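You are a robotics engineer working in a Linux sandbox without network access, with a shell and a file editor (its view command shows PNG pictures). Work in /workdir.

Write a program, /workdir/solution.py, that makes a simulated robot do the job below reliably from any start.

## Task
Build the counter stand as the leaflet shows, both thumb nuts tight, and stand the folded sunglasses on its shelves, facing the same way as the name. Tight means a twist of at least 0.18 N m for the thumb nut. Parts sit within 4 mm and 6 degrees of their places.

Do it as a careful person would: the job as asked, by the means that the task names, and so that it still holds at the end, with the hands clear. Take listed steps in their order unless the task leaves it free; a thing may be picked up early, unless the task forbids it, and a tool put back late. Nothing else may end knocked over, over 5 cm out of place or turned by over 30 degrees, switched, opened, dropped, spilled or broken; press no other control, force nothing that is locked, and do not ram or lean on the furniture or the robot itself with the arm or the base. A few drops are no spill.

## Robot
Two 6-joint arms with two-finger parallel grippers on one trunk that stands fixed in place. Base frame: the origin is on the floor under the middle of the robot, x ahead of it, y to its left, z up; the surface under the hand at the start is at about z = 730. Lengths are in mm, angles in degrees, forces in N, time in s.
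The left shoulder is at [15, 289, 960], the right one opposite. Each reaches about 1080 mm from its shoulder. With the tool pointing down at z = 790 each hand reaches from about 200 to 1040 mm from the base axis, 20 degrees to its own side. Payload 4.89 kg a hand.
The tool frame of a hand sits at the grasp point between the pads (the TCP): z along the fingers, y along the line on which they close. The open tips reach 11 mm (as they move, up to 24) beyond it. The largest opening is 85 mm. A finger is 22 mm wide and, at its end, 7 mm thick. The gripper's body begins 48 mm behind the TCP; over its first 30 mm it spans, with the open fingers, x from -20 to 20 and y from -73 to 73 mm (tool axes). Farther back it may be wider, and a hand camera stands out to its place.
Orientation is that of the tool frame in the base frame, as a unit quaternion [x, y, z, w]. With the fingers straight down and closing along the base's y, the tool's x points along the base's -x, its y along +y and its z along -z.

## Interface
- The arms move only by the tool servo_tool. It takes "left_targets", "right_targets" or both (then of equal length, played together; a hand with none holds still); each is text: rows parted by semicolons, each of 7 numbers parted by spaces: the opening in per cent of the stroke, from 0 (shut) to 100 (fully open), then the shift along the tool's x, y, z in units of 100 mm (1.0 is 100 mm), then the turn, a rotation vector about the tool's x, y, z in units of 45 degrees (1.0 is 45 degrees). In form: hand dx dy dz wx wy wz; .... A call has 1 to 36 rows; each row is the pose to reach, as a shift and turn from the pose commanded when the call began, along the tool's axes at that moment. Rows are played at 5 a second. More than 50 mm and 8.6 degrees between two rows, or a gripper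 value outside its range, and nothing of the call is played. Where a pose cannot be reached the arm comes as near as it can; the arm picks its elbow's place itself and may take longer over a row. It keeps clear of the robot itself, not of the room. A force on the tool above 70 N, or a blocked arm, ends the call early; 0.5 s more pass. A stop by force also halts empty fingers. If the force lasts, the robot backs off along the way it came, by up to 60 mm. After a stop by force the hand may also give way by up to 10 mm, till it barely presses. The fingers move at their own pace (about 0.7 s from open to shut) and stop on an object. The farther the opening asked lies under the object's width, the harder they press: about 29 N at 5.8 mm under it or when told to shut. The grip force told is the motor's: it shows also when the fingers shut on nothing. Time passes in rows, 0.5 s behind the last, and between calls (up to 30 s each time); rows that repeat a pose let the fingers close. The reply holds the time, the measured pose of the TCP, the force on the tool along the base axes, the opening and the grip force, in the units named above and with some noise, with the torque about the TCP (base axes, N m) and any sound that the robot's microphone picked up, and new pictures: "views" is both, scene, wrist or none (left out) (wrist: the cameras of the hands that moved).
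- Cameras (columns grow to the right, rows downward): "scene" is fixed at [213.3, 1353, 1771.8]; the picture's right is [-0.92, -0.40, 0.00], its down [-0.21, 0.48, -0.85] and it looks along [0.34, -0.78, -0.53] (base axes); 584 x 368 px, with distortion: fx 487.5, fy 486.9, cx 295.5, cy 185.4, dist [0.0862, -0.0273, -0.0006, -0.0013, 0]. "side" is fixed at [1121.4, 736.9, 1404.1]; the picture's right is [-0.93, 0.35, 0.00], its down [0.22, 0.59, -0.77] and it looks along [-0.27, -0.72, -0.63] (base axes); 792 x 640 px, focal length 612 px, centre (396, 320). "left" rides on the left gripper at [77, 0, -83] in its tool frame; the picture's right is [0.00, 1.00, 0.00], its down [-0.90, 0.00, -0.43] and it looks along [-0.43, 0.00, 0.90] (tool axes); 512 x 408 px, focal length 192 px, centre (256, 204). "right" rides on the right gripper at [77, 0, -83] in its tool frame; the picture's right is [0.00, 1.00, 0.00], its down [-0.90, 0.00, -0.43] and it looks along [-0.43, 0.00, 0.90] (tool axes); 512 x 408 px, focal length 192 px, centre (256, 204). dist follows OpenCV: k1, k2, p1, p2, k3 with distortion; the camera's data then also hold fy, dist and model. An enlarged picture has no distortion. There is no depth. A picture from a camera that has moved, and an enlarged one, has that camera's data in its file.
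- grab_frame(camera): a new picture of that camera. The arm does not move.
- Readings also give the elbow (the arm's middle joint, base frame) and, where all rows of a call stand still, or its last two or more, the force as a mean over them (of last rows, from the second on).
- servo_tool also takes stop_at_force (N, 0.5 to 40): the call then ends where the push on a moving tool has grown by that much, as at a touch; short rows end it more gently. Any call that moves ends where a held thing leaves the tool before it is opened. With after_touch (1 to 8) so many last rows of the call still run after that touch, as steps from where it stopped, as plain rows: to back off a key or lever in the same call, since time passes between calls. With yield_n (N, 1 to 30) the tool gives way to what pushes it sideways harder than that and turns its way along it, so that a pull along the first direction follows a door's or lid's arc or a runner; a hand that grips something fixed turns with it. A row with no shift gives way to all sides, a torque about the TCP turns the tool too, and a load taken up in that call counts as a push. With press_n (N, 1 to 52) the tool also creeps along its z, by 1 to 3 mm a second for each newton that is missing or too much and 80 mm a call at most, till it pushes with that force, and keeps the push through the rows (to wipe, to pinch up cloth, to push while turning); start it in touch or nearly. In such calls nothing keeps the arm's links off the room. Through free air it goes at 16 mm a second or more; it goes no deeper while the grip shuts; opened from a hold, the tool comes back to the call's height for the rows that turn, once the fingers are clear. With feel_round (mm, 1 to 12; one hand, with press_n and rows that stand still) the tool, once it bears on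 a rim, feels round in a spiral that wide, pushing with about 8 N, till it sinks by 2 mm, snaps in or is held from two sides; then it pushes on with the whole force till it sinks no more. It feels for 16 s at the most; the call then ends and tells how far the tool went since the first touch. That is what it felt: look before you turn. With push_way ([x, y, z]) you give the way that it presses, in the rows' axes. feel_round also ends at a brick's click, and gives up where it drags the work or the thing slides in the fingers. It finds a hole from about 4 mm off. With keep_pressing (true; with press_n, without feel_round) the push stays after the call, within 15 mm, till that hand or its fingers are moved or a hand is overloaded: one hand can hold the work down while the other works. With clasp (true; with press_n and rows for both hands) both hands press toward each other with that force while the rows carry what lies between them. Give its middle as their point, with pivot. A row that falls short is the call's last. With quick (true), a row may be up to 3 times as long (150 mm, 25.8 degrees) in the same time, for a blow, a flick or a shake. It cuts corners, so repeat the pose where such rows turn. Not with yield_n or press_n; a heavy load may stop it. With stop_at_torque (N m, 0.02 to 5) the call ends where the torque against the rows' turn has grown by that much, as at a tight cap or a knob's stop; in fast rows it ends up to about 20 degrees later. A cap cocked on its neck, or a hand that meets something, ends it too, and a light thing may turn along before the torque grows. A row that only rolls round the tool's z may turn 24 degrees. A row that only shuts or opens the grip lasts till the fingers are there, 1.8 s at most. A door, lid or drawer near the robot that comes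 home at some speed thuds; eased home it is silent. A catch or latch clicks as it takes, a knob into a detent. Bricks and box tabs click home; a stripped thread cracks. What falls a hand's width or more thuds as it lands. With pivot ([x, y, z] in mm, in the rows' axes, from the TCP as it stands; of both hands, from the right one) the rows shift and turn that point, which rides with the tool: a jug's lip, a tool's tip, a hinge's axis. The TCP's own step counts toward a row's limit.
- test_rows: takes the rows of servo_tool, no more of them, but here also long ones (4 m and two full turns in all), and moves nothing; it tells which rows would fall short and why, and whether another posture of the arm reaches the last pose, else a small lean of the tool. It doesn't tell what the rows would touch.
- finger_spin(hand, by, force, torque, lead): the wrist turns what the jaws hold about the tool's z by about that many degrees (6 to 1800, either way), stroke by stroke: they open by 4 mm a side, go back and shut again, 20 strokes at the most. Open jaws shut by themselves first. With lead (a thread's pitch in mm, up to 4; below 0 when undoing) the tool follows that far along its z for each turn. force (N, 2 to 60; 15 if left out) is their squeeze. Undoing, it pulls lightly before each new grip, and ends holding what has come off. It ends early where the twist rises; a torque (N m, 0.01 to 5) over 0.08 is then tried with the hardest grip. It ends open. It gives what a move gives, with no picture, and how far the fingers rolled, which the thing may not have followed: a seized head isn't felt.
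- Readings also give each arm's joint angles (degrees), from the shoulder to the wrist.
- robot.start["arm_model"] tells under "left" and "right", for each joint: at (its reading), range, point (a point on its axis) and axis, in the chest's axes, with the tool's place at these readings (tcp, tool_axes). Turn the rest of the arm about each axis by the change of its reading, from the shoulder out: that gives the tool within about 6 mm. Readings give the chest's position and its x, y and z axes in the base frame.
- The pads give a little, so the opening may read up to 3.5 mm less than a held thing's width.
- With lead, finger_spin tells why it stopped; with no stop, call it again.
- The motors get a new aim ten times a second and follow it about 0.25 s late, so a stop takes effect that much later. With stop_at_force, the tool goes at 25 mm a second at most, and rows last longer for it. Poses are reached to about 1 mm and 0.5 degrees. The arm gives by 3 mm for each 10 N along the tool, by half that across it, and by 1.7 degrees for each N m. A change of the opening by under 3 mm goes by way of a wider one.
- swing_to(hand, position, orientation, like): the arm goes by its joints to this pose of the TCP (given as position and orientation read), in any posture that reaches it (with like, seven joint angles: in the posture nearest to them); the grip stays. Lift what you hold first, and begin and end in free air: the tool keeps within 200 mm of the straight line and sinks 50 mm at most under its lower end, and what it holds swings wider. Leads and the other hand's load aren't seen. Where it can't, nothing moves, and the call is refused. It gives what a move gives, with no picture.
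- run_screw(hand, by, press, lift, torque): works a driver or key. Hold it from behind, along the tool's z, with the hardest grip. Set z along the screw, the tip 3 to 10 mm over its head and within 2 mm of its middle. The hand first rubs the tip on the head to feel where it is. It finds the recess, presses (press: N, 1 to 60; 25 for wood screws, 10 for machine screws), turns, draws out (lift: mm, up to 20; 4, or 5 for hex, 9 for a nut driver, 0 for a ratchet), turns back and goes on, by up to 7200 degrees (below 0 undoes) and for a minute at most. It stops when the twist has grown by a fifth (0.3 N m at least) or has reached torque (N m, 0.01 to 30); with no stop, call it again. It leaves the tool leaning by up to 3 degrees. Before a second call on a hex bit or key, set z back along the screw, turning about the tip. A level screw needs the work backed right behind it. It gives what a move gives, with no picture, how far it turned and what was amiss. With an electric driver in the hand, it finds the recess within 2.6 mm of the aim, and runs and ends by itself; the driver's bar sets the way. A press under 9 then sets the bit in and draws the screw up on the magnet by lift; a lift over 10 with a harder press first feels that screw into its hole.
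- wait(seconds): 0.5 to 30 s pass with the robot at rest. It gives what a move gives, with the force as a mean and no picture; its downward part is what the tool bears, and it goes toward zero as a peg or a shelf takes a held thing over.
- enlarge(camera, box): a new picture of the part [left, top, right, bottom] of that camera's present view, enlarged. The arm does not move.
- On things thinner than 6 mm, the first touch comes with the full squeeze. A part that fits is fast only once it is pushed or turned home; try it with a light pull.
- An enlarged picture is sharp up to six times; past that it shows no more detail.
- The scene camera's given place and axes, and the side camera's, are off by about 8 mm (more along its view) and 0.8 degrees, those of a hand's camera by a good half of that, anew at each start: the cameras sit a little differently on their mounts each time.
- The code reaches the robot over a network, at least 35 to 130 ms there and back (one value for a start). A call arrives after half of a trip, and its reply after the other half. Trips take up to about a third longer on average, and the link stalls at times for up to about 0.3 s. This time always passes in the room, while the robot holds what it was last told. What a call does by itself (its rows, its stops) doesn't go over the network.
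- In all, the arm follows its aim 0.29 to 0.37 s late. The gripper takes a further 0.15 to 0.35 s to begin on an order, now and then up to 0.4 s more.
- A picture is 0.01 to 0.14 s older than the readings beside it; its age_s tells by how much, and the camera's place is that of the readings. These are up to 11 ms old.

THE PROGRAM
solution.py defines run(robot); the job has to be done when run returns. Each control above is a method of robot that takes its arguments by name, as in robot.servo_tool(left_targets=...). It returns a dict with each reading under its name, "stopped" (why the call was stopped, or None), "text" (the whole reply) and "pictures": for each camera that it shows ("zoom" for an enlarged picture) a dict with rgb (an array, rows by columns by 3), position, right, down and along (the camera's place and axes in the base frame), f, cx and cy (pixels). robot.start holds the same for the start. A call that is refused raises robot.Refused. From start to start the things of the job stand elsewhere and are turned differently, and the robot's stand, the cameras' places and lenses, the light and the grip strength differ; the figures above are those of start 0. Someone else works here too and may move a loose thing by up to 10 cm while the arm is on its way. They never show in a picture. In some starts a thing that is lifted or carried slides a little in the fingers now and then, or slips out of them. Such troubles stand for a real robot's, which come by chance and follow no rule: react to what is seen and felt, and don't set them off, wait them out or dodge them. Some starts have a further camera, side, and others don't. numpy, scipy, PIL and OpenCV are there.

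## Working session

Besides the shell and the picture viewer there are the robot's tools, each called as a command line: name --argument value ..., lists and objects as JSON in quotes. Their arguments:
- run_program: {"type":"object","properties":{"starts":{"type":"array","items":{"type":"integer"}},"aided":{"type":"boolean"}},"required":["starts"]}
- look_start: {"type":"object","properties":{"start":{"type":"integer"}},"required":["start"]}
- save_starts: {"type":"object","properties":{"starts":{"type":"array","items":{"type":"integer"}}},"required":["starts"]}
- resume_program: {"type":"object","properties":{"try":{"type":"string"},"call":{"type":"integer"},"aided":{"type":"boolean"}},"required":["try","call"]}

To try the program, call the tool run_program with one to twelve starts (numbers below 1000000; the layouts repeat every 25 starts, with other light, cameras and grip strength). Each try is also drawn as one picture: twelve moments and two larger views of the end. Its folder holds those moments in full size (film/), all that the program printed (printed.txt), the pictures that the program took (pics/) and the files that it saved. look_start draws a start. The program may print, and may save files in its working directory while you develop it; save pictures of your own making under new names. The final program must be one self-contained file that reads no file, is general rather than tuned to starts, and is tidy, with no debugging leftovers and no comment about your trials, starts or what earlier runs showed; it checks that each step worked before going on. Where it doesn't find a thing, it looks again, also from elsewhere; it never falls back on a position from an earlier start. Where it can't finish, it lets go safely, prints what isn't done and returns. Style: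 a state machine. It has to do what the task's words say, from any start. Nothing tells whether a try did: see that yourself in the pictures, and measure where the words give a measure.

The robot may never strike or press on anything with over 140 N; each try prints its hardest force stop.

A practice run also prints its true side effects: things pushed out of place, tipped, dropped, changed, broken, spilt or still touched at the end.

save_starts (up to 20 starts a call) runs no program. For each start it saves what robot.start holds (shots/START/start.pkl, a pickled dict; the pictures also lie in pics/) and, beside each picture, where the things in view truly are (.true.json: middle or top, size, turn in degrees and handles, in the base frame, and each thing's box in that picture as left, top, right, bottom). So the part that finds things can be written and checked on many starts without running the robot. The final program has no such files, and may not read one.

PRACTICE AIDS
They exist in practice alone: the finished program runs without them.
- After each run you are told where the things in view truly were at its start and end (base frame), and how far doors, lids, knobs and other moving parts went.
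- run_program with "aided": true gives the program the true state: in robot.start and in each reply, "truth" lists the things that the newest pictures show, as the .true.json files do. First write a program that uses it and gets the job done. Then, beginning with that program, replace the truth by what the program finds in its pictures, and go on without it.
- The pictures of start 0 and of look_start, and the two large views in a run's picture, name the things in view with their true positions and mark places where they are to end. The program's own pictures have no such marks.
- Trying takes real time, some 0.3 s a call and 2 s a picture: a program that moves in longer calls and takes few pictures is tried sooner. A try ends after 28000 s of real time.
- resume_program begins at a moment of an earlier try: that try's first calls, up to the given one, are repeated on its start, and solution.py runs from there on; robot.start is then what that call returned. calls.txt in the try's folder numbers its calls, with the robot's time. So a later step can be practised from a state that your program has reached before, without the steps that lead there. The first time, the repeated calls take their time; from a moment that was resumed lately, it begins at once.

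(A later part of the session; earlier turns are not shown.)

```bash
cd /workdir; cat src/e_plan.py
```

```text
# ---------------------------------------------------------------------------- planning

STAND_OFF = 85.0
HOVER = 16.0
SKEWS = {"board": ((12, 22, 32), (12, 22, 32)), "mirror": ((), (3, 6)), "other": ((12, 22, 32), (12, 22))}
BALANCE = 26.0
TILTS = frame(turn=[0 * Z, *np.kron([[-90], [-45], [45], [90]], [X, Y])])


class Trouble(Exception):
    """Something did not go as planned."""


class NoWay(Trouble):
    """The arm can't get there."""


@functools.cache
def hand_boxes(opening):
    """The gripper, with a margin round all but its pads."""
    boxes = gripper_boxes(opening)
    return np.concatenate([boxes[:2], grown(boxes[2:], 3)])


def hands_of(grips, opened=False, releasing=False):
    return np.array([hand_boxes(grip.opening(releasing) if opened else grip.width) for grip in grips])


def visit_costs(arm, poses, grips, obstacles, rise, releasing=False):
    """What it costs the arm to take a part from, or leave it at, each pose by each grip (inf: it can't)."""
    tools = poses[:, None] @ tools_of(grips)
    shut, opened = hands_of(grips), hands_of(grips, True, releasing)
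    stages = [(tools, shut), (along(Z, rise) @ tools, shut)]
    stages += [(tools @ along(Z, -back), opened) for back in (0, 25, 55, STAND_OFF)]
    joints, margins = arm.solve(np.array([stage for stage, _ in stages]))
    margin = np.where(np.ptp(joints[..., 5], axis=0) < 90, margins.min(0), -1)
    room = np.where(margin > 0, 10.0, -1.0)
    for (_, hands), stage in zip(stages, joints):
        live = np.nonzero(room > 1.2)
        if len(live[0]):
            room[live] = np.minimum(room[live], clearance(arm.boxes(stage[live], hands[live[1]]), obstacles, 10))
    lean = np.degrees(np.arccos(np.clip(-tools[..., 2, 2], -1, 1)))
    costs = 0.6 * (lean / 60) ** 2 + 1.5 * np.maximum(0, 1 - margin / 20) ** 2 + 0.5 * (1 - room / 10) ** 2
    return np.where(room > 1.2, costs, np.inf)


def joint_path(arm, corners, spacing=10.0):
    """Joint angles along straight legs in joint space, about `spacing` of hand travel apart."""
    path = [corners[:1]]
    for start, end in zip(corners, corners[1:]):
        travel = np.radians(np.abs(end - start)) @ (900, 900, 550, 350, 300, 150)
        path.append(np.linspace(start, end, int(travel / spacing / 2) + 2)[1:])
    return np.concatenate(path)


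def route(arm, start, goal, hand, obstacles, table, brink):
    """A free way in joint space, and the room along it: out into free air, across, and in again.

    A load is kept beyond x = `brink`, over the table, where that can be done.
    """
    low_things = np.concatenate([obstacles, [box((500, 1500), 1200, (0, table + 45))]])

    def ways_out(joints, wanted, asides):
        tool = arm.links(joints)[0]
        inward = unit((arm.base - place_of(tool)) * (1, 1, 0))
        shifts = np.array([up * Z + back * inward + aside * np.cross(Z, inward) for up, back, aside
                           in itertools.product((0, 30, 70, 120, 180, 250), (0, 30, 80, 160), asides)])
        tools = np.concatenate([frame(shifts) @ tool, tool @ along(Z, [-50, -110])])
        ends, margins = arm.solve(tools)
        costs = np.r_[length(shifts), 50, 110] + 8 * bool(arm.load) * np.maximum(0, brink - tools[:, 0, 3])
        usable = (margins > -2) & (np.abs(ends[:, 5] - joints[5]) < 90)
        usable[usable] = clearance(arm.boxes(ends[usable], hand), low_things, wanted) >= wanted
        least = min(clearance(arm.boxes(joints, hand), obstacles, wanted) - 2, wanted - 2)
        legs = [joint_path(arm, np.array([joints, end])) for end in ends[usable]]
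        return [(cost, leg[-1]) for cost, leg in zip(costs[usable], legs)
                if clearance(arm.boxes(leg, hand), obstacles, wanted).min() > least]

    def free(corners, wanted):
        path = joint_path(arm, np.array(corners), 20)
        return clearance(arm.boxes(path, hand), low_things, wanted).min() > wanted - 3

    for wanted, asides in ((35, [0]), (18, [0]), (8, [0]), (8, range(-180, 181, 60))):
        pairs = sorted(itertools.product(ways_out(start, wanted, asides), ways_out(goal, wanted, asides)),
                       key=lambda pair: pair[0][0] + pair[1][0])
        trials = [[first, last] for (_, first), (_, last) in pairs[:100:3] + pairs[100::12 * len(asides) ** 2]]
        trials += [[first, (first + last) / 2 + (0, -up, bend, bend - up, 0, 0), last]
                   for up, bend in ((15, 0), (30, 10), (45, 35))
                   for (_, first), (_, last) in pairs[::max(1, len(pairs) // 6)]]
        for corners in trials:
            if (np.array(corners) < JOINT_HIGH + 2).all() and free(corners, wanted):
                path = joint_path(arm, np.array([start, *corners, goal]), 4)
                return path, clearance(arm.boxes(path, hand), obstacles, 35)
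    raise NoWay(f"the {arm.name} arm finds no free way")


def viewpoints(arm, target, points, obstacles, screens, slants, distances, prefer=None):
    """Tool frames from which the arm's camera sees the points round `target`, the best first."""
    options = np.array(list(itertools.product(range(0, 360, 20), slants, distances, range(0, 360, 45))), float)
    heading, slant, distance, roll = options.T
    rays = frame(target) @ about(Z, heading) @ about(Y, 180 - slant)
    cameras = rays @ along(Z, -distance) @ about(Z, roll) @ about(X, -12)
    tools = cameras @ inv(CAMERA_MOUNT)
    joints, margins = arm.solve(tools)
    live = (margins > 6) & (tools[:, 2, 2] < 0.1)
    live[live] = clearance(arm.boxes(joints[live], hand_boxes(STROKE)), obstacles, 40) >= 40
    tools, joints, eyes = tools[live], joints[live], place_of(cameras[live])
    spots, index = np.unique(eyes.round(1), axis=0, return_inverse=True)
    unseen = hidden(spots, points, screens, 3).mean(1)[index]
    costs = 6 * unseen + np.abs(joints - arm.joints).max(1) / 200 + np.maximum(0, 1 - margins[live] / 25)
    costs += (distance[live] - distances[0]) / 300 + np.abs(slant[live] - slants[0]) / 50
    if prefer:
        costs += prefer(unit(target - eyes), tools)
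    return tools[np.argsort(costs)]


def stroke_range(arm, axis, grip, obstacles):
    """The angles about the axis between which the hand can turn a nut, the more anticlockwise one first."""
    angles = np.arange(-150, 151, 5)
    joints, margins = arm.solve(axis @ about(Z, angles) @ grip.tool)
    free = (margins > 2) & (clearance(arm.boxes(joints, hand_boxes(grip.opening(True))), obstacles, 2) > 1)
    high = np.min(angles[~free & (angles > 0)], initial=155) - 5
    low = np.max(angles[~free & (angles < 0)], initial=-155) + 5
    if high - low < 30:
        raise NoWay(f"the {arm.name} arm has no room to turn the nut")
    spare = max(0, high - low - 150) // 2
    return high - spare, low + spare


@dataclass(eq=False)
class Plan:
    """How a part gets on: who holds it and how, and to which pose it goes for what."""
    cost: float
    arm: Arm
    grip: Grip
    action: str
    pose: np.ndarray
    next_grip: Grip = None


def best_of(plans):
    return min(filter(None, plans), key=lambda plan: plan.cost, default=None)


def cheapest(grips, costs, count):
    order = [i for i in np.argsort(costs)[:count] if np.isfinite(costs[i])]
    return [grips[i] for i in order], costs[order]


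def spread(grips, costs, count):
    """Cheap grips that differ from one another."""
    grips, costs = cheapest(grips, costs, len(grips))
    tools, chosen = tools_of(grips), []
    handicap = np.zeros(len(grips))
    for _ in range(min(count, len(grips))):
        chosen.append(np.argmin(costs + handicap))
        distance, angle = apart(tools[chosen[-1]], tools)
        handicap = np.maximum(handicap, 1.5 * np.exp(-distance / 40 - angle / 30))
        handicap[chosen] = np.inf
    return [grips[i] for i in chosen], costs[chosen]


class Planner:
    """Finds the way of one thing to its seat: straight, from hand to hand, or by way of the table."""

    def __init__(self, cell, thing, step):
        self.cell, self.thing, self.step, self.shape = cell, thing, step, thing.shape
        self.obstacles = cell.obstacles(thing)
        self.seats = cell.foot.pose @ step.seat @ self.shape.turns
        if self.shape is MIRROR:
            self.seats = np.concatenate(along(Z, [0, 8, 16, 24, 32])[:, None] @ self.seats)
        self.drops = self.seats[:, 2, 3] - self.seats[0, 2, 3]

    def distrust(self, arm, grips):
        """The extra cost of grips like those that have failed."""
        gaps = [apart(plan.grip.tool, tools_of(grips)) for plan in self.cell.setbacks if plan.arm is arm]
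        return sum(0.5 * np.exp(-distance / 30 - angle / 25) for distance, angle in gaps)

    def seating(self, arm, grips):
        """The cost of seating the thing by each grip, and the seat that goes with it."""
        rise = self.step.entry + HOVER
        costs = np.concatenate([
            visit_costs(arm, self.seats[self.drops == drop], grips, self.obstacles, rise - drop, True) + drop / 3
            for drop in np.unique(self.drops)])
        if self.shape is NUT:
            turned = [np.roll(costs, notches, 0) for notches in range(6)]
            costs = np.max(turned[:3], 0) + np.tensordot((1.5, 0.4, 0.4), np.isinf(turned[3:]), 1)
        return costs.min(0) + [grip.cost for grip in grips] + self.distrust(arm, grips), self.seats[costs.argmin(0)]

    def endings(self):
        """For each arm, good grips by which it can seat the thing, with their costs."""
        return {arm: spread(self.shape.grips, self.seating(arm, self.shape.grips)[0], 24) for arm in self.cell.arms}

    @property
    def relays(self):
        """For each arm, grips from above, by which it can pass the thing on to the other."""
        costs = np.array([grip.cost + 8 + 4 * grip.tool[2, 2] for grip in self.shape.grips])
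        return dict.fromkeys(self.cell.arms, spread(self.shape.grips, costs, 12))

    def picks(self, grips):
        """For each arm, those of the grips by which it can take the thing, with their costs."""
        if not grips:
            return {}
        if self.shape is NUT:
            grips = [replace(grip, tool=turn @ grip.tool) for turn in self.shape.turns for grip in grips]
        taken, pose = [grip.taken() for grip in grips], self.thing.pose[None]
        skews = np.array([grip.slant for grip in grips])
        costs = {arm: visit_costs(arm, pose, taken, self.obstacles, self.thing.rise)[0] + (skews > 0) + skews / 15
                 + self.distrust(arm, grips) for arm in self.cell.arms}
        return {arm: cheapest(grips, costs[arm], len(grips)) for arm in costs if np.isfinite(costs[arm]).any()}

    def askew(self, grips):
        """The grips turned off the part's faces, for what is too far away to take squarely."""
        thing, turned = self.thing, []
        swings, tilts = SKEWS.get(thing.name, SKEWS["other"] if not thing.carrier else ((), ()))
        for grip in grips:
            closing, pivot = (thing.pose @ grip.tool)[:3, 1], 12 * Z if thing.carrier else np.array(grip.spot)
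            turns = [angle * Z for angle in swings] + [angle * unit(np.cross(Z, closing)) for angle in tilts]
            for turn in turns + [-turn for turn in turns]:
                skew = frame(pivot, turn @ thing.pose[:3, :3]) @ frame(-pivot)
                turned.append(replace(grip, skew=skew, slack=16 + length(turn) * (4 if thing.carrier else 0.9)))
        return turned

    def grip_sets(self):
        """The usual grips, then ever more strained ones."""
        yield self.shape.grips
        steep = [grip for grip in self.shape.grips if (self.thing.pose @ grip.tool)[2, 2] < -0.4]
        leaned = [grip.leaned(angle) for grip in steep for angle in (-5, 5)]
        for grips in (leaned + self.askew(steep), self.askew(leaned)):
            reached = np.max([arm.solve(self.thing.pose @ tools_of([grip.taken() for grip in grips]))[1]
                              for arm in self.cell.arms], 0) > 0
            yield self.shape.admitted(list(itertools.compress(grips, reached)))

    def from_table(self):
        plan = None
        for grips, enough in zip(self.grip_sets(), (6, np.inf, np.inf)):
            plan = best_of([plan, self.onward(self.picks(grips))])
            if plan and plan.cost < enough:
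                break
        if not plan and self.shape is MIRROR and lies_flat(self.thing.pose):
            return self.onward(self.picks(mirror_levers())) or self.by_sliding()
        return plan

    def by_sliding(self):
        """The first leg of a way on which the mirror is slid till its middle is `BALANCE` from the table's edge."""
        cell, thing, face = self.cell, self.thing, upper_face(self.thing.pose)
        beneath = [other for other in cell.things
                   if face[2, 3] > cell.table + 8 and clearance(thing.hull, other.hull) < 4]
        obstacles, start = cell.obstacles(thing, *beneath), along(Z, cell.table + 4 - face[2, 3]) @ face

        def room(first, last, boxes):
            way = blend(first, last, np.linspace(0, 1, 20))
            return clearance(way[:, None] @ MIRROR_LYING @ MIRROR.hull, boxes[2:], 8)

        def usable(arm, faces, presses):
            costs = visit_costs(arm, faces, presses, obstacles, 30).max(0) + [press.cost for press in presses]
            return cheapest(presses, costs, len(presses))

        openings = {arm: presses for arm in cell.arms if (presses := usable(arm, face[None], PRESSES)[0])}
        square, levers = 90 * np.round(turn_of(start) / 90), [grip.taken() for grip in mirror_levers()]
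        ends = [frame((cell.table_front + BALANCE, start[1, 3] + aside, start[2, 3]), square)
                for aside in range(-300, 301, 50)]
        ends = [end for end in ends if cell.inland(place_of(end) + 100 * X) > 90 and any(
            np.isfinite(visit_costs(arm, (end @ MIRROR_LYING)[None], levers, obstacles, 15)).any()
            for arm in cell.arms)]
        stops = frame([(x, y, 0) for x, y in itertools.product(range(-200, 201, 50), repeat=2)]) @ start
        stops = [stop for stop in stops if cell.inland(place_of(stop)) > 90]
        ways = [(apart(start, stop)[0] + apart(stop, end)[0] + 100, stop, end) for stop in stops for end in ends]
        ways += [(apart(start, end)[0], end, end) for end in ends if not beneath]
        for cost, stop, end in sorted(ways, key=lambda way: way[0]):
            first_leg = room(start, stop, obstacles)
            if first_leg.min() > first_leg[0] - 1 and room(stop, end, self.obstacles).min() > 7:
                leg = blend(start, stop, np.linspace(0, 1, 15))
                plans = [Plan(cost + strain, arm, press, "slide", stop) for arm, presses in openings.items()
                         for press, strain in zip(*usable(arm, leg, presses))]
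                if plans:
                    return best_of(plans)
        return None

    def onward(self, holds):
        """The best plan from any of the holds: {arm: (grips, costs so far)}."""
        plans = []
        for arm, (grips, costs) in holds.items():
            ends, seats = self.seating(arm, grips)
            best = np.argmin(costs + ends)
            if np.isfinite(ends[best]):
                plans.append(Plan(costs[best] + ends[best], arm, grips[best], "seat", seats[best]))
        if min((plan.cost for plan in plans), default=np.inf) > 3 and not self.shape.tall:
            plans.append(self.by_table(holds))
        if min((plan.cost for plan in plans if plan), default=np.inf) > (3 if self.shape.tall else 9):
            plans.append(self.by_hand(holds, self.endings))
        if not any(plans) and not self.thing.carrier:
            awkward = {arm: hold for arm, hold in holds.items()
                       if self.shape.tall or min(grip.tool[2, 2] for grip in hold[0]) > -0.5}
            plans.append(self.by_hand(awkward, self.relays))
        return best_of(plans)

    def by_table(self, holds):
        spots = self.cell.free_spots(self.thing)
        if not len(spots) or not holds:
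            return None
        onward = np.full(len(spots), np.inf)
        for arm, (grips, costs) in self.endings.items():
            if grips:
                onward = np.minimum(onward, (visit_costs(arm, spots, grips, self.obstacles, 20) + costs).min(1))
        plans = []
        for arm, (grips, costs) in holds.items():
            grips, costs = spread(grips, costs + [min(grip.cost, 0.6) for grip in grips], 12)
            total = visit_costs(arm, spots, grips, self.obstacles, 20, True) + costs + onward[:, None] + 1.5
            spot, grip = np.unravel_index(total.argmin(), total.shape)
            if np.isfinite(total.min()):
                plans.append(Plan(total.min(), arm, grips[grip], "put down", spots[spot]))
        return best_of(plans)

    def by_hand(self, holds, endings):
        def sweep(grips):
            opened = hands_of(grips, True)
            return tools_of(grips)[:, None] @ np.concatenate([along(Z, -back) @ opened for back in (0, 25, 55)], 1)

        pairs = []
        for giver, (grips, costs) in holds.items():
            taker = self.cell.other(giver)
            grips, costs = spread(grips, costs + [grip.cost / 2 for grip in grips], 60)
            shut, swept = tools_of(grips)[:, None] @ hands_of(grips), sweep(grips)
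            for end, end_cost in zip(*endings[taker]):
                room = np.minimum(clearance(shut, sweep([end])[0], 15),
                                  clearance(swept, end.tool @ hand_boxes(end.width), 15))
                pairs += [(cost + end_cost + 2 * (1 - gap / 15) ** 2, giver, grip, end)
                          for cost, gap, grip in zip(costs, room, grips) if gap > 4]
        pairs = sorted(pairs, key=lambda pair: pair[0])[:80:2]
        return self.meeting(pairs, TILTS[:1]) or self.meeting(pairs, TILTS[1:])

    def meeting(self, pairs, tilts):
        """The best hand-over by one of the pairs of grips, with the thing tilted in one of the given ways."""
        poses, beyond = self.cell.free_air(self.thing, tilts)
        plans = []
        for cost, giver, grip, end in pairs:
            taker = self.cell.other(giver)
            costs = 3 * beyond + sum(visit_costs(arm, poses, [hold], self.obstacles, 0)[:, 0]
                                     for arm, hold in ((giver, grip), (taker, end)))
            for index in np.argsort(costs)[:min(4, np.isfinite(costs).sum())]:
                backs = along(Z, [0, -STAND_OFF])
                first, second = (arm.boxes(arm.solve(poses[index] @ hold.tool @ backs)[0], hand_boxes(hold.opening()))
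                                 for arm, hold in ((giver, grip), (taker, end)))
                if all(clearance(one[:, :6], np.concatenate(other), 40).min() >= 40
                       for one, other in ((first, second), (second, first))):
                    plans.append(Plan(cost + costs[index] / 2 + 1.5, giver, grip, "hand over", poses[index], end))
                    break
            if len(plans) >= 5:
                break
        return best_of(plans)
```

```bash
cd /workdir; cat src/f_cell.py; cat dev/drop.py dev/log.py dev/lg.sh; cat dev/fake.py
```

```text
# ---------------------------------------------------------------------------- the robot in its cell

STRAIGHT_DOWN = about(Y, 180)
FIRM_HOLD_DOUBT = np.array([4, 0.5, 3, 0.4, 5, 0.4])
SOFT_HOLD_DOUBT = np.array([4, 1, 3, 1.2, 5, 1.2])
JAMMED_HOLD_DOUBT = np.array([12, 3, 9, 10, 15, 10])
SLID_HOLD_DOUBT = np.array([25, 3, 25, 10, 25, 10])
HONEYCOMB = frame(sorted(((1.7 * i + 0.85 * j, 1.47 * j, 0) for i, j in itertools.product(range(-2, 3), repeat=2)
                          if abs(i + j) < 3), key=length))


class Cell(Scene):
    """The robot among the things, and its basic moves. `setbacks` are the plans that failed in the present step."""

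    def __init__(self, robot):
        super().__init__()
        self.robot = robot
        self.arms = [Arm("left", robot.start), Arm("right", robot.start)]
        self.at_rest = True
        self.setbacks = []

    def other(self, arm):
        return self.arms[arm is self.arms[0]]

    def obstacles(self, *without):
        room = [box((self.table_front - 10, 1600), 1200, (0, self.table)), TRUNK]
        return np.concatenate([room] + [thing.hull for thing in self.things if thing not in without])

    def free_spots(self, thing, count=120):
        """Poses on the table at which the thing can be put down with room round it."""
        grid = [(x, y, self.table) for x in range(520, 900, 30) for y in range(-560, 560, 30)
                if self.inland((x, y)) > 40]
        poses = frame(grid)[:, None] @ about(Z, np.arange(0, 360, 20)) @ frame(-thing.shape.middle * (1, 1, 0))
        poses = poses.reshape(-1, 4, 4)
        bounds = box(*zip(thing.shape.corners.min(0), thing.shape.corners.max(0)))
        room = clearance(poses[:, None] @ bounds, self.obstacles(thing)[2:], 70)
        mixing = np.random.default_rng(0).uniform(0, 20, len(poses))
        order = np.argsort(0.05 * np.abs(poses[:, 0, 3] - 740) + mixing - room)
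        return poses[order[room[order] > 20][:count]]

    def free_air(self, thing, tilts):
        """Poses for the thing in free air between the arms, and which of them lie beyond the table's edge."""
        places = [(x, y, self.table + z) for x, z in ((560, 230), (690, 180), (690, 300)) for y in (-120, 0, 120)]
        poses = (frame(places)[:, None] @ about(Z, np.arange(0, 360, 20))).reshape(-1, 1, 4, 4)
        poses = (poses @ tilts @ frame(-thing.shape.middle)).reshape(-1, 4, 4)
        poses = poses[clearance(poses[:, None] @ thing.shape.hull, self.obstacles(thing), 50) >= 50]
        return poses, np.array([self.inland(place) < 0 for place in carry(poses, thing.shape.middle[None])[:, 0]])

    def call(self, control, **arguments):
        reply = getattr(self.robot, control)(**arguments)
        self.at_rest, widths = control != "servo_tool", [arm.width for arm in self.arms]
        for arm in self.arms:
            if f"{arm.name}_position" in reply:
                arm.read(reply)
        for arm, width in zip(self.arms, widths):
            if arm.load:
                arm.load.pose = arm.tool @ inv(arm.hold)
                if not arm.holding:
                    raise Trouble(f"the {arm.load.name} slipped out of the hand")
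                if abs(arm.width - arm.grip.width) > abs(width - arm.grip.width) + 4:
                    arm.follow_slide()
                    raise Trouble(f"the {arm.load.name} has slid in the hand")
        return reply

    def play(self, arm, tools, opening=None, **options):
        """Plays tool frames as rows. Tells why the arm stopped early, if it did."""
        if opening is not None:
            arm.opening = opening
        while len(tools):
            steps = inv(arm.command) @ tools
            wide = np.nonzero(length(turn_of(steps)) > 160)[0]
            count = min([36, len(tools), *wide[:1]])
            rows = np.column_stack([np.full(count, arm.opening / STROKE * 100),
                                    place_of(steps[:count]) / 100, turn_of(steps[:count]) / 45])
            text = "; ".join(" ".join(f"{value:.6f}" for value in row) for row in rows)
            stopped = self.call("servo_tool", **{f"{arm.name}_targets": text}, **options)["stopped"]
            if stopped or "press_n" in options:
                arm.command = arm.tool
                return stopped
            arm.command, tools = tools[count - 1], tools[count:]
        return None

    def glide(self, arm, tool, step=25.0, **options):
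        """A straight move."""
        distance, angle = apart(arm.command, tool)
        count = int(max(distance / step, angle / 6)) + 1
        return self.play(arm, blend(arm.command, tool, np.arange(1, count + 1) / count), **options)

    def press(self, arm, tools, force):
        """Plays tool frames while pushing straight down."""
        self.play(arm, tools, press_n=force, push_way=(-arm.command[2, :3]).tolist())

    def set_fingers(self, arm, opening):
        self.play(arm, arm.command[None], opening)

    def settle(self, arm, tool, within=0.4, tries=4):
        """Goes to a tool frame close by in free air, and trims the pose till it reads right."""
        for _ in range(tries):
            arm.command = blend(arm.command, arm.tool, 0.7)
            if self.glide(arm, tool, 12, stop_at_force=15):
                raise Trouble(f"the {arm.name} hand met something")
            if close(arm.tool, tool, within, 0.7 * within):
                break

    def travel(self, arm, tool, opening=None):
        """Takes the arm, and what it holds, through free air to a tool frame."""
        if not close(arm.tool, arm.command, 3, 0.8):
            arm.command = arm.tool
        (start, goal), (_, margin) = arm.solve(np.array([arm.command, tool]))
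        if margin < -3:
            raise NoWay(f"the {arm.name} arm can't reach the pose")
        hand = [hand_boxes(round(arm.width))]
        if arm.load:
            hand.append(inv(arm.hold) @ arm.load.shape.hull)
        if opening is not None and abs(opening - arm.width) > 1:
            hand.append(hand_boxes(opening))
        obstacles = np.concatenate([self.obstacles(arm.load), grown(self.other(arm).body(), 5)])
        path, room = route(arm, start, goal, np.concatenate(hand), obstacles, self.table, self.table_front + 140)
        tools = arm.links(path)[0]
        distance, angle = apart(tools[:-1], tools[1:])
        if arm.load:
            room = np.minimum(room, length(place_of(tools) - place_of(tool)) / 4)
        pace = np.clip(np.minimum(room[:-1], room[1:]) / 30, 0.3, 1)
        effort = np.r_[0, np.cumsum(np.maximum(distance / 46, angle / 8) / pace + 1e-6)]
        marks = np.linspace(0, effort[-1], int(effort[-1]) + 2)[int(close(tools[0], arm.command, 1, 0.2)):]
        rows = arm.links(np.column_stack([np.interp(marks, effort, joint) for joint in path.T]))[0]
        stopped = self.play(arm, np.concatenate([rows, [tool]]), opening)
        if not stopped and not close(arm.tool, tool, 6, 3):
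            self.call("wait", seconds=1)
        missed = apart(arm.tool, tool)[0]
        arm.command = blend(arm.command, arm.tool, 0.6 if missed < 6 else 1)
        if stopped or missed > 12:
            raise Trouble(f"the {arm.name} arm did not arrive")

    def park(self, *arms):
        for arm in arms:
            home = frame((arm.base[0] + 380, arm.base[1] + 60 * arm.side, self.table + 330)) @ STRAIGHT_DOWN
            if not arm.load and not close(arm.tool, home, 20, 10):
                self.travel(arm, home, STROKE)

    def look(self, arm, points, margin=0.12):
        """A picture of the arm's camera, enlarged to what it takes to show the points."""
        if not self.at_rest:
            self.call("wait", seconds=0.5)
        local = carry(inv(arm.tool @ CAMERA_MOUNT), points)
        pixels = np.clip(FOCAL * local[:, :2] / np.maximum(local[:, 2:], 1) + FRAME_SIZE / 2, 0, FRAME_SIZE)
        share = np.clip((np.ptp(pixels, axis=0) / FRAME_SIZE).max() * (1 + 2 * margin), 1 / 6, 1)
        half = FRAME_SIZE * share / 2
        middle = np.clip((pixels.min(0) + pixels.max(0)) / 2, half, FRAME_SIZE - half)
        reply = self.call("enlarge", camera=arm.name, box=[round(v) for v in (*(middle - half), *(middle + half))])
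        screens = np.concatenate([arm.body()[6:-3], self.other(arm).body()])
        return Picture(reply["pictures"]["zoom"], arm, screens)

    def observe(self, arm, points, slants, distances, prefer=None, avoid=()):
        """Takes the arm's empty hand to where its camera sees the points. Tells whether it got there."""
        obstacles = np.concatenate([self.obstacles(), self.other(arm).body(), *avoid])
        screens = np.concatenate([self.other(arm).body(), self.solids()])
        for tool in viewpoints(arm, points.mean(0), points, obstacles, screens, slants, distances, prefer)[:40:8]:
            try:
                self.travel(arm, tool, STROKE)
                return True
            except NoWay:
                continue
        return False

    def view(self, points, slants, distances, prefer=None):
        """Pictures of the points from each free hand that can get a view of them."""
        pictures = []
        for arm in self.arms:
            if not arm.load and self.observe(arm, points, slants, distances, prefer):
                pictures.append(self.look(arm, points))
                self.park(arm)
        return pictures

    def show(self, arm, inward):
        """Holds the load with one of its faces, given by its inward normal, turned toward the other arm."""
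        poses, beyond = self.free_air(arm.load, TILTS)
        costs = visit_costs(arm, poses, [arm.grip], self.obstacles(arm.load), 0)[:, 0] + 3 * beyond
        costs -= 4 * poses[:, :3, :3] @ inward @ (0.5, 0.7 * arm.side, -0.5)
        if np.isfinite(costs).any():
            self.travel(arm, poses[costs.argmin()] @ arm.hold)

    def sweep(self, aside):
        """Pictures of the whole table, from places that lie `aside` of the usual ones."""
        pictures = []
        for arm, lanes in zip(self.arms, ((330, 60), (-480, -200))):
            for y, (x, pitch) in itertools.product(() if arm.load else lanes, ((700, 26), (760, 53))):
                camera = frame((x - abs(aside) / 2, y + aside, self.table + 470)) @ about(Y, 180 - pitch) @ about(Z, 90)
                try:
                    self.travel(arm, camera @ inv(CAMERA_MOUNT), STROKE)
                except NoWay:
                    continue
                pictures.append(self.look(arm, carry(camera, np.array([(-72, -97, 100), (72, 17, 100)])), 0))
            self.park(arm)
        return pictures

    def close_in(self, arm, tool):
        """Brings the open fingers round a thing."""
        self.settle(arm, tool @ along(Z, -STAND_OFF), 1.5, 1)
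        self.settle(arm, tool @ along(Z, -26), 0.7, 3)
        if self.glide(arm, tool, stop_at_force=8) and not close(arm.tool, tool, 3, 3):
            raise Trouble(f"the {arm.name} hand met something")

    def clasp(self, arm, thing, grip):
        """Shuts the fingers on a thing; on sunglasses only lightly."""
        for opening in np.arange(grip.width - 2, 5, -3.1) if "glasses" in thing.name else [0]:
            self.set_fingers(arm, opening)
            if arm.squeeze > 7:
                break
        if not arm.holding or not -6 < arm.width - grip.width < max(6, grip.slant / 3):
            raise Trouble(f"the fingers did not find the {thing.name}")
        miss = place_of(inv(thing.pose @ grip.taken().tool) @ arm.tool) * (1, 0, 1)
        arm.load, arm.grip, arm.hold = thing, replace(grip, skew=frame()), grip.tool @ frame(miss)

    def let_go(self, arm):
        arm.load = None
        self.set_fingers(arm, arm.grip.opening(releasing=True))
        self.glide(arm, arm.command @ along(Z, -STAND_OFF), 20)

    def measure_hold(self, arm, pictures):
        """Measures how the held thing sits between the fingers."""
        thing, tool = arm.load, next(picture.tool for picture in pictures if picture.arm is arm)
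        shape, soft = HELD_MIRROR if thing.shape is MIRROR else thing.shape, "glasses" in thing.name
        usual, jammed = SOFT_HOLD_DOUBT if soft else FIRM_HOLD_DOUBT, arm.width > arm.grip.width + 1.2 and not soft

        def fitted(doubt):
            return self.measure(Guess(shape, tool @ inv(arm.hold), tool @ along(Z, 8), doubt), pictures, thing)

        fits = [fitted(usual), fitted(JAMMED_HOLD_DOUBT if jammed else usual * (3, 1, 3, 1, 3, 1))]
        if max(fit.agreement for fit in fits) < 0.12:
            fits.append(fitted(SLID_HOLD_DOUBT))
        best = fits[np.argmax([fit.agreement - handicap for fit, handicap in zip(fits, (0, 0.05, 0.15))])]
        if best.agreement > 0.05:
            arm.hold = inv(best.pose) @ tool
            thing.pose = arm.tool @ inv(arm.hold)

    def hover(self, arm, pose, entry, spot):
        """Holds the load over a pose that it is to enter, and looks at it and at the spot with both cameras."""
        thing, observer = arm.load, self.other(arm)
        self.travel(arm, along(Z, entry + HOVER) @ pose @ arm.hold)
        points = np.concatenate([thing.corners, spot + 14 * CUBE])
        ways = pose @ arm.hold @ along(Z, [0, -STAND_OFF])
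        room = arm.boxes(arm.solve(ways)[0], hand_boxes(arm.grip.opening()))
        across = 0.65 if thing.shape is NUT else 1
        self.observe(observer, points, (62, 50, 75), 200 + thing.shape.radius + np.array([0, 90, 200]),
                     lambda rays, _: 2 * np.abs(across - np.abs(unit(rays * (1, 1, 0)) @ arm.tool[:3, 1])), room)
        pictures = [self.look(hand, points) for hand in self.arms]
        self.measure_hold(arm, pictures)
        return pictures

    def lower(self, arm, mouth, seat, entry, slack, force):
        """Lowers the load along the mouth's axis, and on to its seat. Tells whether it came within `slack` of that."""
        def height():
            return arm.load.pose[2, 3] - seat[2, 3]

        self.settle(arm, along(Z, entry + 4) @ mouth @ arm.hold)
        stopped = self.glide(arm, along(Z, max(entry - 16, -7)) @ mouth @ arm.hold, 2, stop_at_force=force)
        if not stopped and entry > 9:
            self.glide(arm, along(Z, -7) @ seat @ arm.hold, 4, stop_at_force=force)
        before = np.inf
        while slack < height() < before - 3:
            before = height()
            self.press(arm, np.array([arm.command] * 6), force + 3)
        if height() <= slack:
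            return True
        self.glide(arm, along(Z, entry + 5 - height()) @ arm.command, 12)
        return False

    def insert(self, arm, mouth, seat, entry, slack):
        """Lowers the load into its seat. Where it catches on the rim, it is lifted and tried a little aside."""
        if not any(self.lower(arm, aside @ mouth, seat, entry, slack, 5) for aside in HONEYCOMB):
            raise Trouble(f"the {arm.load.name} does not go into its place")

    def lay(self, arm, pose, slack):
        """Lowers the load till it stands on what is under it, a little to the front or back if it catches."""
        if not any(self.lower(arm, place, place, 6, slack, 2.5) for place in pose @ along(Y, [0, -1.3, -2.6, 1.5])):
            raise Trouble(f"the {arm.load.name} does not go down to its place")

    def set_down(self, arm, pose, entry=0):
        self.park(self.other(arm))
        self.hover(arm, pose, entry, place_of(pose))
        if entry:
            self.insert(arm, pose, pose, entry, 7)
        else:
            self.lay(arm, pose, 7)
        self.let_go(arm)
        self.park(self.other(arm))



class Dev(Dev):
    rng=None
    def align_cameras(self):
        r=super().align_cameras()
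        self.pending=list(DROPS); self.rng=np.random.default_rng(int(self.arms[0].base[2]*7+self.foot.pose[0,3]*100))
        for i,s in enumerate(STEPS):
            if i not in KEEP: self.done[s]=Thing(s.name,frame((3000,0,0)))
        return r
    def inspect(self):
        self.done={s:t for s,t in self.done.items() if t in self.things}
        return super().inspect()
    def play(self,arm,tools,opening=None,**o):
        if arm.load and not o and len(tools)>10 and self.state in('mount','hand_over','put_down') and STEPS.index(self.step) in self.pending and self.origin.pose[2,2]>.9:
            self.pending.remove(STEPS.index(self.step)); k=min(int(self.rng.integers(5,13)),len(tools)-4)
            super().play(arm,tools[:k],opening); self.notes.append('%.0f DROP %s at %s'%(self.t,arm.load.name,place_of(arm.load.pose)))
            return super().play(arm,tools[k:k+3],min(arm.width+12,85))
        return super().play(arm,tools,opening,**o)

import pickle,time,traceback,builtins,sys
np.set_printoptions(precision=1,suppress=True,linewidth=190)
NM={'concrete foot':'foot','drilled block':'block','grooved upright':'upright','long maple post':'long post','short maple post':'short post','mirror panel':'mirror','name board':'board','small shelf':'shelf','thumb nut':'nut','sample sunglasses':'glasses'}
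NAME={id(v):k for k,v in SHAPES.items()}; NAME[id(STUD)]='stud'; NAME[id(PADS)]='pads'; NAME[id(HELD_MIRROR)]='mirror'
class Dev(Job):
    truth=[]; cases=[]; pics={}; t=0; state=''; notes=[]; quiet=False
    def work(self):
        for n in 'survey align_cameras choose identify approach slide take carry_on put_down put_back hand_over mount tighten release inspect search recover give_up'.split():
            def wrap(f,n=n):
                def g():
                    self.state=n; c0=time.process_time()
                    if n not in('choose','carry_on'): print('%4.0f %s %s'%(self.t,n.upper(),self.step.name if self.step else ''))
                    if n in('put_back','slide','search','recover','give_up'): self.notes.append('%.0f %s %s'%(self.t,n,self.step.name if self.step else ''))
                    try: return f()
                    except (Trouble,self.robot.Refused) as e: self.notes.append('%.0f %s: %s'%(self.t,n,str(e)[:90])); raise
                    except Exception: self.notes.append('BUG '+traceback.format_exc()[-500:]); raise
                    finally:
                        p=self.plan
                        if n in('choose','carry_on') and p: print('     plan',self.step.name,p.arm.name,p.action,'%.1f'%p.cost,'spot',p.grip.spot,'w',p.grip.width,'skew %.0f'%length(turn_of(p.grip.skew)),'lean %.0f'%np.degrees(np.arccos(np.clip(-p.grip.tool[2,2],-1,1))),'cpu %.0f'%(time.process_time()-c0))
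                        if n in('survey','align_cameras'): print('     cam',[a.errors.round(2).tolist() for a in self.arms],'foot',[t.pose[:3,3] for t in self.named('foot')],len(self.things))
                g.__name__=n; return g
            setattr(self,n,wrap(getattr(self,n)))
        super().work()
    def call(self,control,**a):
        R=self.robot; me=self
        class P:
            Refused=R.Refused
            def __getattr__(s,k):
                def f(**a):
                    r=getattr(R,k)(**a); me.t=r.get('t',me.t)
                    if k=='servo_tool': me.last=r['text']
                    if r.get('pictures') and r.get('truth') is not None: me.truth=[t for t in r['truth'] if t['name'] in NM]
                    h='left' if 'left_targets' in a else 'right'
                    snd=[l for l in r['text'].split('\n') if 'heard' in l]
                    if snd: me.notes.append('%.0f %s %s'%(me.t,me.state,snd[0]))
                    if r.get('stopped') or snd or 'press_n' in a or (me.state=='tighten' and 'stop_at_torque' in a):
                        A=me.arms[h=='right']; z=''
                        if me.step and me.state in('mount','tighten') and A.hold is not None:
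                            T=frame(r[h+'_position'],np.degrees(Rotation.from_quat(r[h+'_orientation']).as_rotvec())); d=inv(me.seat(me.step))@T@inv(A.hold if A.load else A.grip.tool); z='at %s %.0f'%(place_of(d),turn_of(d)[2])
                        print('       >',(r.get('stopped') or '-').split('hand): ')[-1][:48],*snd,z,'F',np.array(r[h+'_force']),'tz',r[h+'_torque'][2],'w',r[h+'_gripper_width'],r[h+'_finger_force'],{k:v for k,v in a.items() if k.startswith(('stop','press'))})
                    return r
                return f
        self.robot=P()
        try: return super().call(control,**a)
        finally: self.robot=R
    def look(self,arm,points,margin=.12):
        p=super().look(arm,points,margin); p.n=len(self.pics); p.truth=self.truth
        self.pics[p.n]=dict(png=cv2.imencode('.png',p.rgb)[1],arm=arm.name,screens=p.screens,mount=p.tool@CAMERA_MOUNT,focal=p.focal,centre=p.centre,truth=self.truth,t=self.t,new=True)
        return p
    def travel(self,arm,tool,opening=None):
        try: super().travel(arm,tool,opening)
        except Trouble as e:
            if 'arrive' in str(e): print('     ARRIVE',apart(arm.tool,tool),arm.joints,arm.solve(tool)[0],[l for l in self.last.split('\n') if not l.startswith(('left_','right_','chest'))])
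            raise
    def clasp(self,arm,thing,grip):
        try: super().clasp(arm,thing,grip)
        finally: print('     clasp w',arm.width,arm.squeeze,'F',arm.force)
    def vs(self,shape,pose,pictures):
        n=NAME[id(shape)].replace('orange ','').replace('white ',''); c=[t for p in pictures for t in p.truth if NM[t['name']]==n]
        if not c: return ''
        mid=carry(pose,(shape.middle*(1,n!='glasses',1))[None])[0]; t=min(c[::-1],key=lambda t:round(length(t['centre']-mid),1))
        return '| true %s yaw %.0f tilt %d'%((t['centre']-mid),(t['yaw']-np.degrees(np.arctan2(pose[1,0],pose[0,0]))+180)%360-180,t['tilt'])
    def keep(self,kind,shape,pictures,without,fit,**kw):
        self.cases.append(dict(kind=kind,state=self.state,t=self.t,shape=NAME[id(shape)],pics=[p.n for p in pictures],things=[(t.name,t.pose.copy(),t in without) for t in self.things],
            cams={a.name:(a.errors.copy(),a.table_tone) for a in self.arms},outline=self.table_outline,fit=dict(fit.__dict__),**kw))
        return '     #%d %s %s q%.2f a%.2f s%.2f'%(len(self.cases)-1,kind,NAME[id(shape)],fit.quality,fit.agreement,fit.sight)
    def measure(self,guess,pictures,*without):
        f=super().measure(guess,pictures,*without); d=inv(guess.pivot)@f.pose@inv(guess.pose)@guess.pivot
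        s=self.keep('measure',guess.shape,pictures,without,f,guess=(guess.pose,guess.pivot,guess.doubt))
        if self.state not in('survey','align_cameras'): print(s,'shift',place_of(d),turn_of(d),self.vs(guess.shape,f.pose,pictures))
        return f
    def find(self,shape,pictures,*without,**kw):
        f=super().find(shape,pictures,*without,**kw); print(self.keep('find',shape,pictures,without,f,**kw),'at',place_of(f.pose),'up',f.pose[2,:3],self.vs(shape,f.pose,pictures)); return f
    def calibrate(self,pictures):
        ok=super().calibrate(pictures)
        if not self.named('foot'): print('     no foot'); return ok
        self.keep('calibrate',FOOT,pictures,[],Fit(self.foot.pose)); print('     calibrated',ok,self.vs(FOOT,self.foot.pose,pictures)); return ok
    def markings(self,*a):
        v=super().markings(*a); print('     markings %.2f'%v); return v
def run(robot):
    j=Dev(robot)
    try: j.work()
    except Exception: print(traceback.format_exc()[-1500:])
    pickle.dump((j.cases,j.pics),open('cases.pkl','wb'))
    import resource
    print(' '*2500+'\nt=%.0f done %d/12 rss %d cpu %.0f'%(j.t,len(j.done),resource.getrusage(0).ru_maxrss/1024,time.process_time()),*j.notes[:22],sep='\n')
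#!/bin/bash
grep -v '^\.$' /workdir/runs/$1/printed.txt | grep -v '^ *$' | grep -v stop_at_torque | cut -c1-170
"""kinematic stand-in robot with mocked vision, to catch errors before a real run"""
import sys; sys.path[:0]=['/workdir','/workdir/dev']
import os,pickle,numpy as np,importlib,io,contextlib
import off
import solution as S
class Fake:
    class Refused(Exception): pass
    def __init__(s,n,slip=None):
        s.start=pickle.load(open(f'/workdir/shots/{n}/start.pkl','rb')); s.r={k:v for k,v in s.start.items() if k not in('pictures','arm_model')}; s.n=0; s.r['text']=''
        s.T={h:S.Arm(h,s.start).tool for h in('left','right')}; s.W=[(t.name,t.pose) for t in off.things(n)]+[('easel',S.frame((1020,265,730),(0,0,-92)))]; s.turned=0; s.w={}; s.slip=slip; s.worst=99
    def servo_tool(s,left_targets=None,right_targets=None,**k):
        j=s.job; h='left' if left_targets else 'right'; arm=j.arms[h=='right']; R=np.array([[float(x) for x in r.split()] for r in (left_targets or right_targets).split(';')]); assert len(R)<=36
        F=np.concatenate([[np.eye(4)],S.frame(R[:,1:4]*100,R[:,4:]*45)]); d,a=S.apart(F[:-1],F[1:]); q=3 if k.get('quick') else 1; assert d.max()<=50*q and a.max()<=8.6*q,(d.max(),a.max())
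        m=arm.solve(s.T[h]@F)[1].min()
        if m<-.5: print('   !! margin %.1f in'%m,j.state)
        if arm.load:
            x=S.carry(s.T[h]@F@S.inv(arm.hold),arm.load.shape.middle[None])[:,0,0]; key=S.STEPS.index(j.step); s.lo=getattr(s,'lo',{})
            if x.min()<min(670,j.origin.pose[0,3]-10): s.lo[key]=int(min(x.min(),s.lo.get(key,999)))
        s.T[h]=s.T[h]@F[-1]; s.r['t']+=.2*len(R)+.7; s.n+=1; s.r['stopped']=None; o=R[-1,0]*.85
        if arm.load and k.get('stop_at_force',99)<7:
            floor=j.seat(j.step)[2,3]+6*(j.step.name=='nut') if j.state=='mount' else j.origin.pose[2,3] if j.state in('put_back','give_up') else 730
            z=(s.T[h]@S.inv(arm.hold))[2,3]
            if z<floor: s.T[h][2,3]+=floor-z; s.r['stopped']='force'
        if 'stop_at_torque' in k:
            s.turned+=a.sum()
            if s.turned>1800: s.r['stopped']='torque'
        elif j.state!='tighten': s.turned=0
        if j.state in('take','tighten'): s.w[h]=j.plan.grip.width
        if j.state=='hand_over' and arm is not j.plan.arm: s.w[h]=j.plan.next_grip.width
        if s.slip and arm.load and j.state=='mount' and j.step.name==s.slip: s.slip=None; s.w[h]=0; s.r['stopped']='left the tool'
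        w=s.w.get(h,0); s.r[h+'_gripper_width']=max(o,w); s.r[h+'_finger_force']=float(np.clip(5*(w-o),0,29))
        s.r[h+'_position']=s.T[h][:3,3].copy(); s.r[h+'_orientation']=S.Rotation.from_matrix(s.T[h][:3,:3]).as_quat()
        s.r[h+'_joint angles']=np.insert(arm.solve(s.T[h])[0],2,0)
        return dict(s.r)
    def wait(s,seconds): s.r['t']+=seconds; return dict(s.r,stopped=None)
    def enlarge(s,camera,box):
        C=s.T[camera]@S.CAMERA_MOUNT; s.pics=getattr(s,'pics',0)+1
        return dict(text='',stopped=None,pictures={'zoom':dict(rgb=np.zeros((40,50,3),np.uint8),position=C[:3,3],right=C[:3,0],down=C[:3,1],along=C[:3,2],f=300,cx=256,cy=204)})
def find(self,shape,pictures,*w,**k):
    for n,p in f.W:
        if S.SHAPES[n] is shape and not any(t.name==n and np.allclose(t.pose,p) for t in self.things): return S.Fit(p,1,.7,1)
    return S.Fit(np.eye(4))
def measure(self,g,p,*w):
    ok=self.state!='survey' or any(S.SHAPES[n] is g.shape and S.apart(q,g.pose)[0]<5 for n,q in f.W)
    return S.Fit(g.pose,1,.7 if ok else -.3,1)
def table(self,p): self.table_front=600.; self.discover('easel',p); self.table_outline=S.cv2.convexHull(np.float32([(600,-720),(1300,-720),(1300,520),(600,520)]))
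S.Scene.find=find; S.Scene.measure=measure; S.Scene.find_table=table; S.Scene.calibrate=lambda s,p:bool(s.named('foot')) or not s.things.append(S.Thing('foot',dict(f.W)['foot']))
S.Scene.find_pads=lambda s,p:None
S.Scene.markings=lambda s,b,pose,p: 1. if np.allclose(pose,b.pose) else 0.
os.chdir('/tmp')
for n in eval(sys.argv[1]):
    f=Fake(n,*sys.argv[2:3]); f.job=j=S.Dev(f); j.notes=[]; j.cases=[]; j.pics={}; out=io.StringIO(); t0=S.time.time()
    with contextlib.redirect_stdout(out):
        try: j.work()
        except Exception: j.notes.append(S.traceback.format_exc()[-1200:])
    open(f'/tmp/fake{n}.txt','w').write(out.getvalue())
    print(n,'done',len(j.done),'t %.0f calls %d pics %d cpu %.0f'%(f.r['t'],f.n,f.pics,S.time.time()-t0),j.notes[:6],getattr(f,'lo',0),[l for l in out.getvalue().split('\n') if '!!' in l][:4],flush=True)
```

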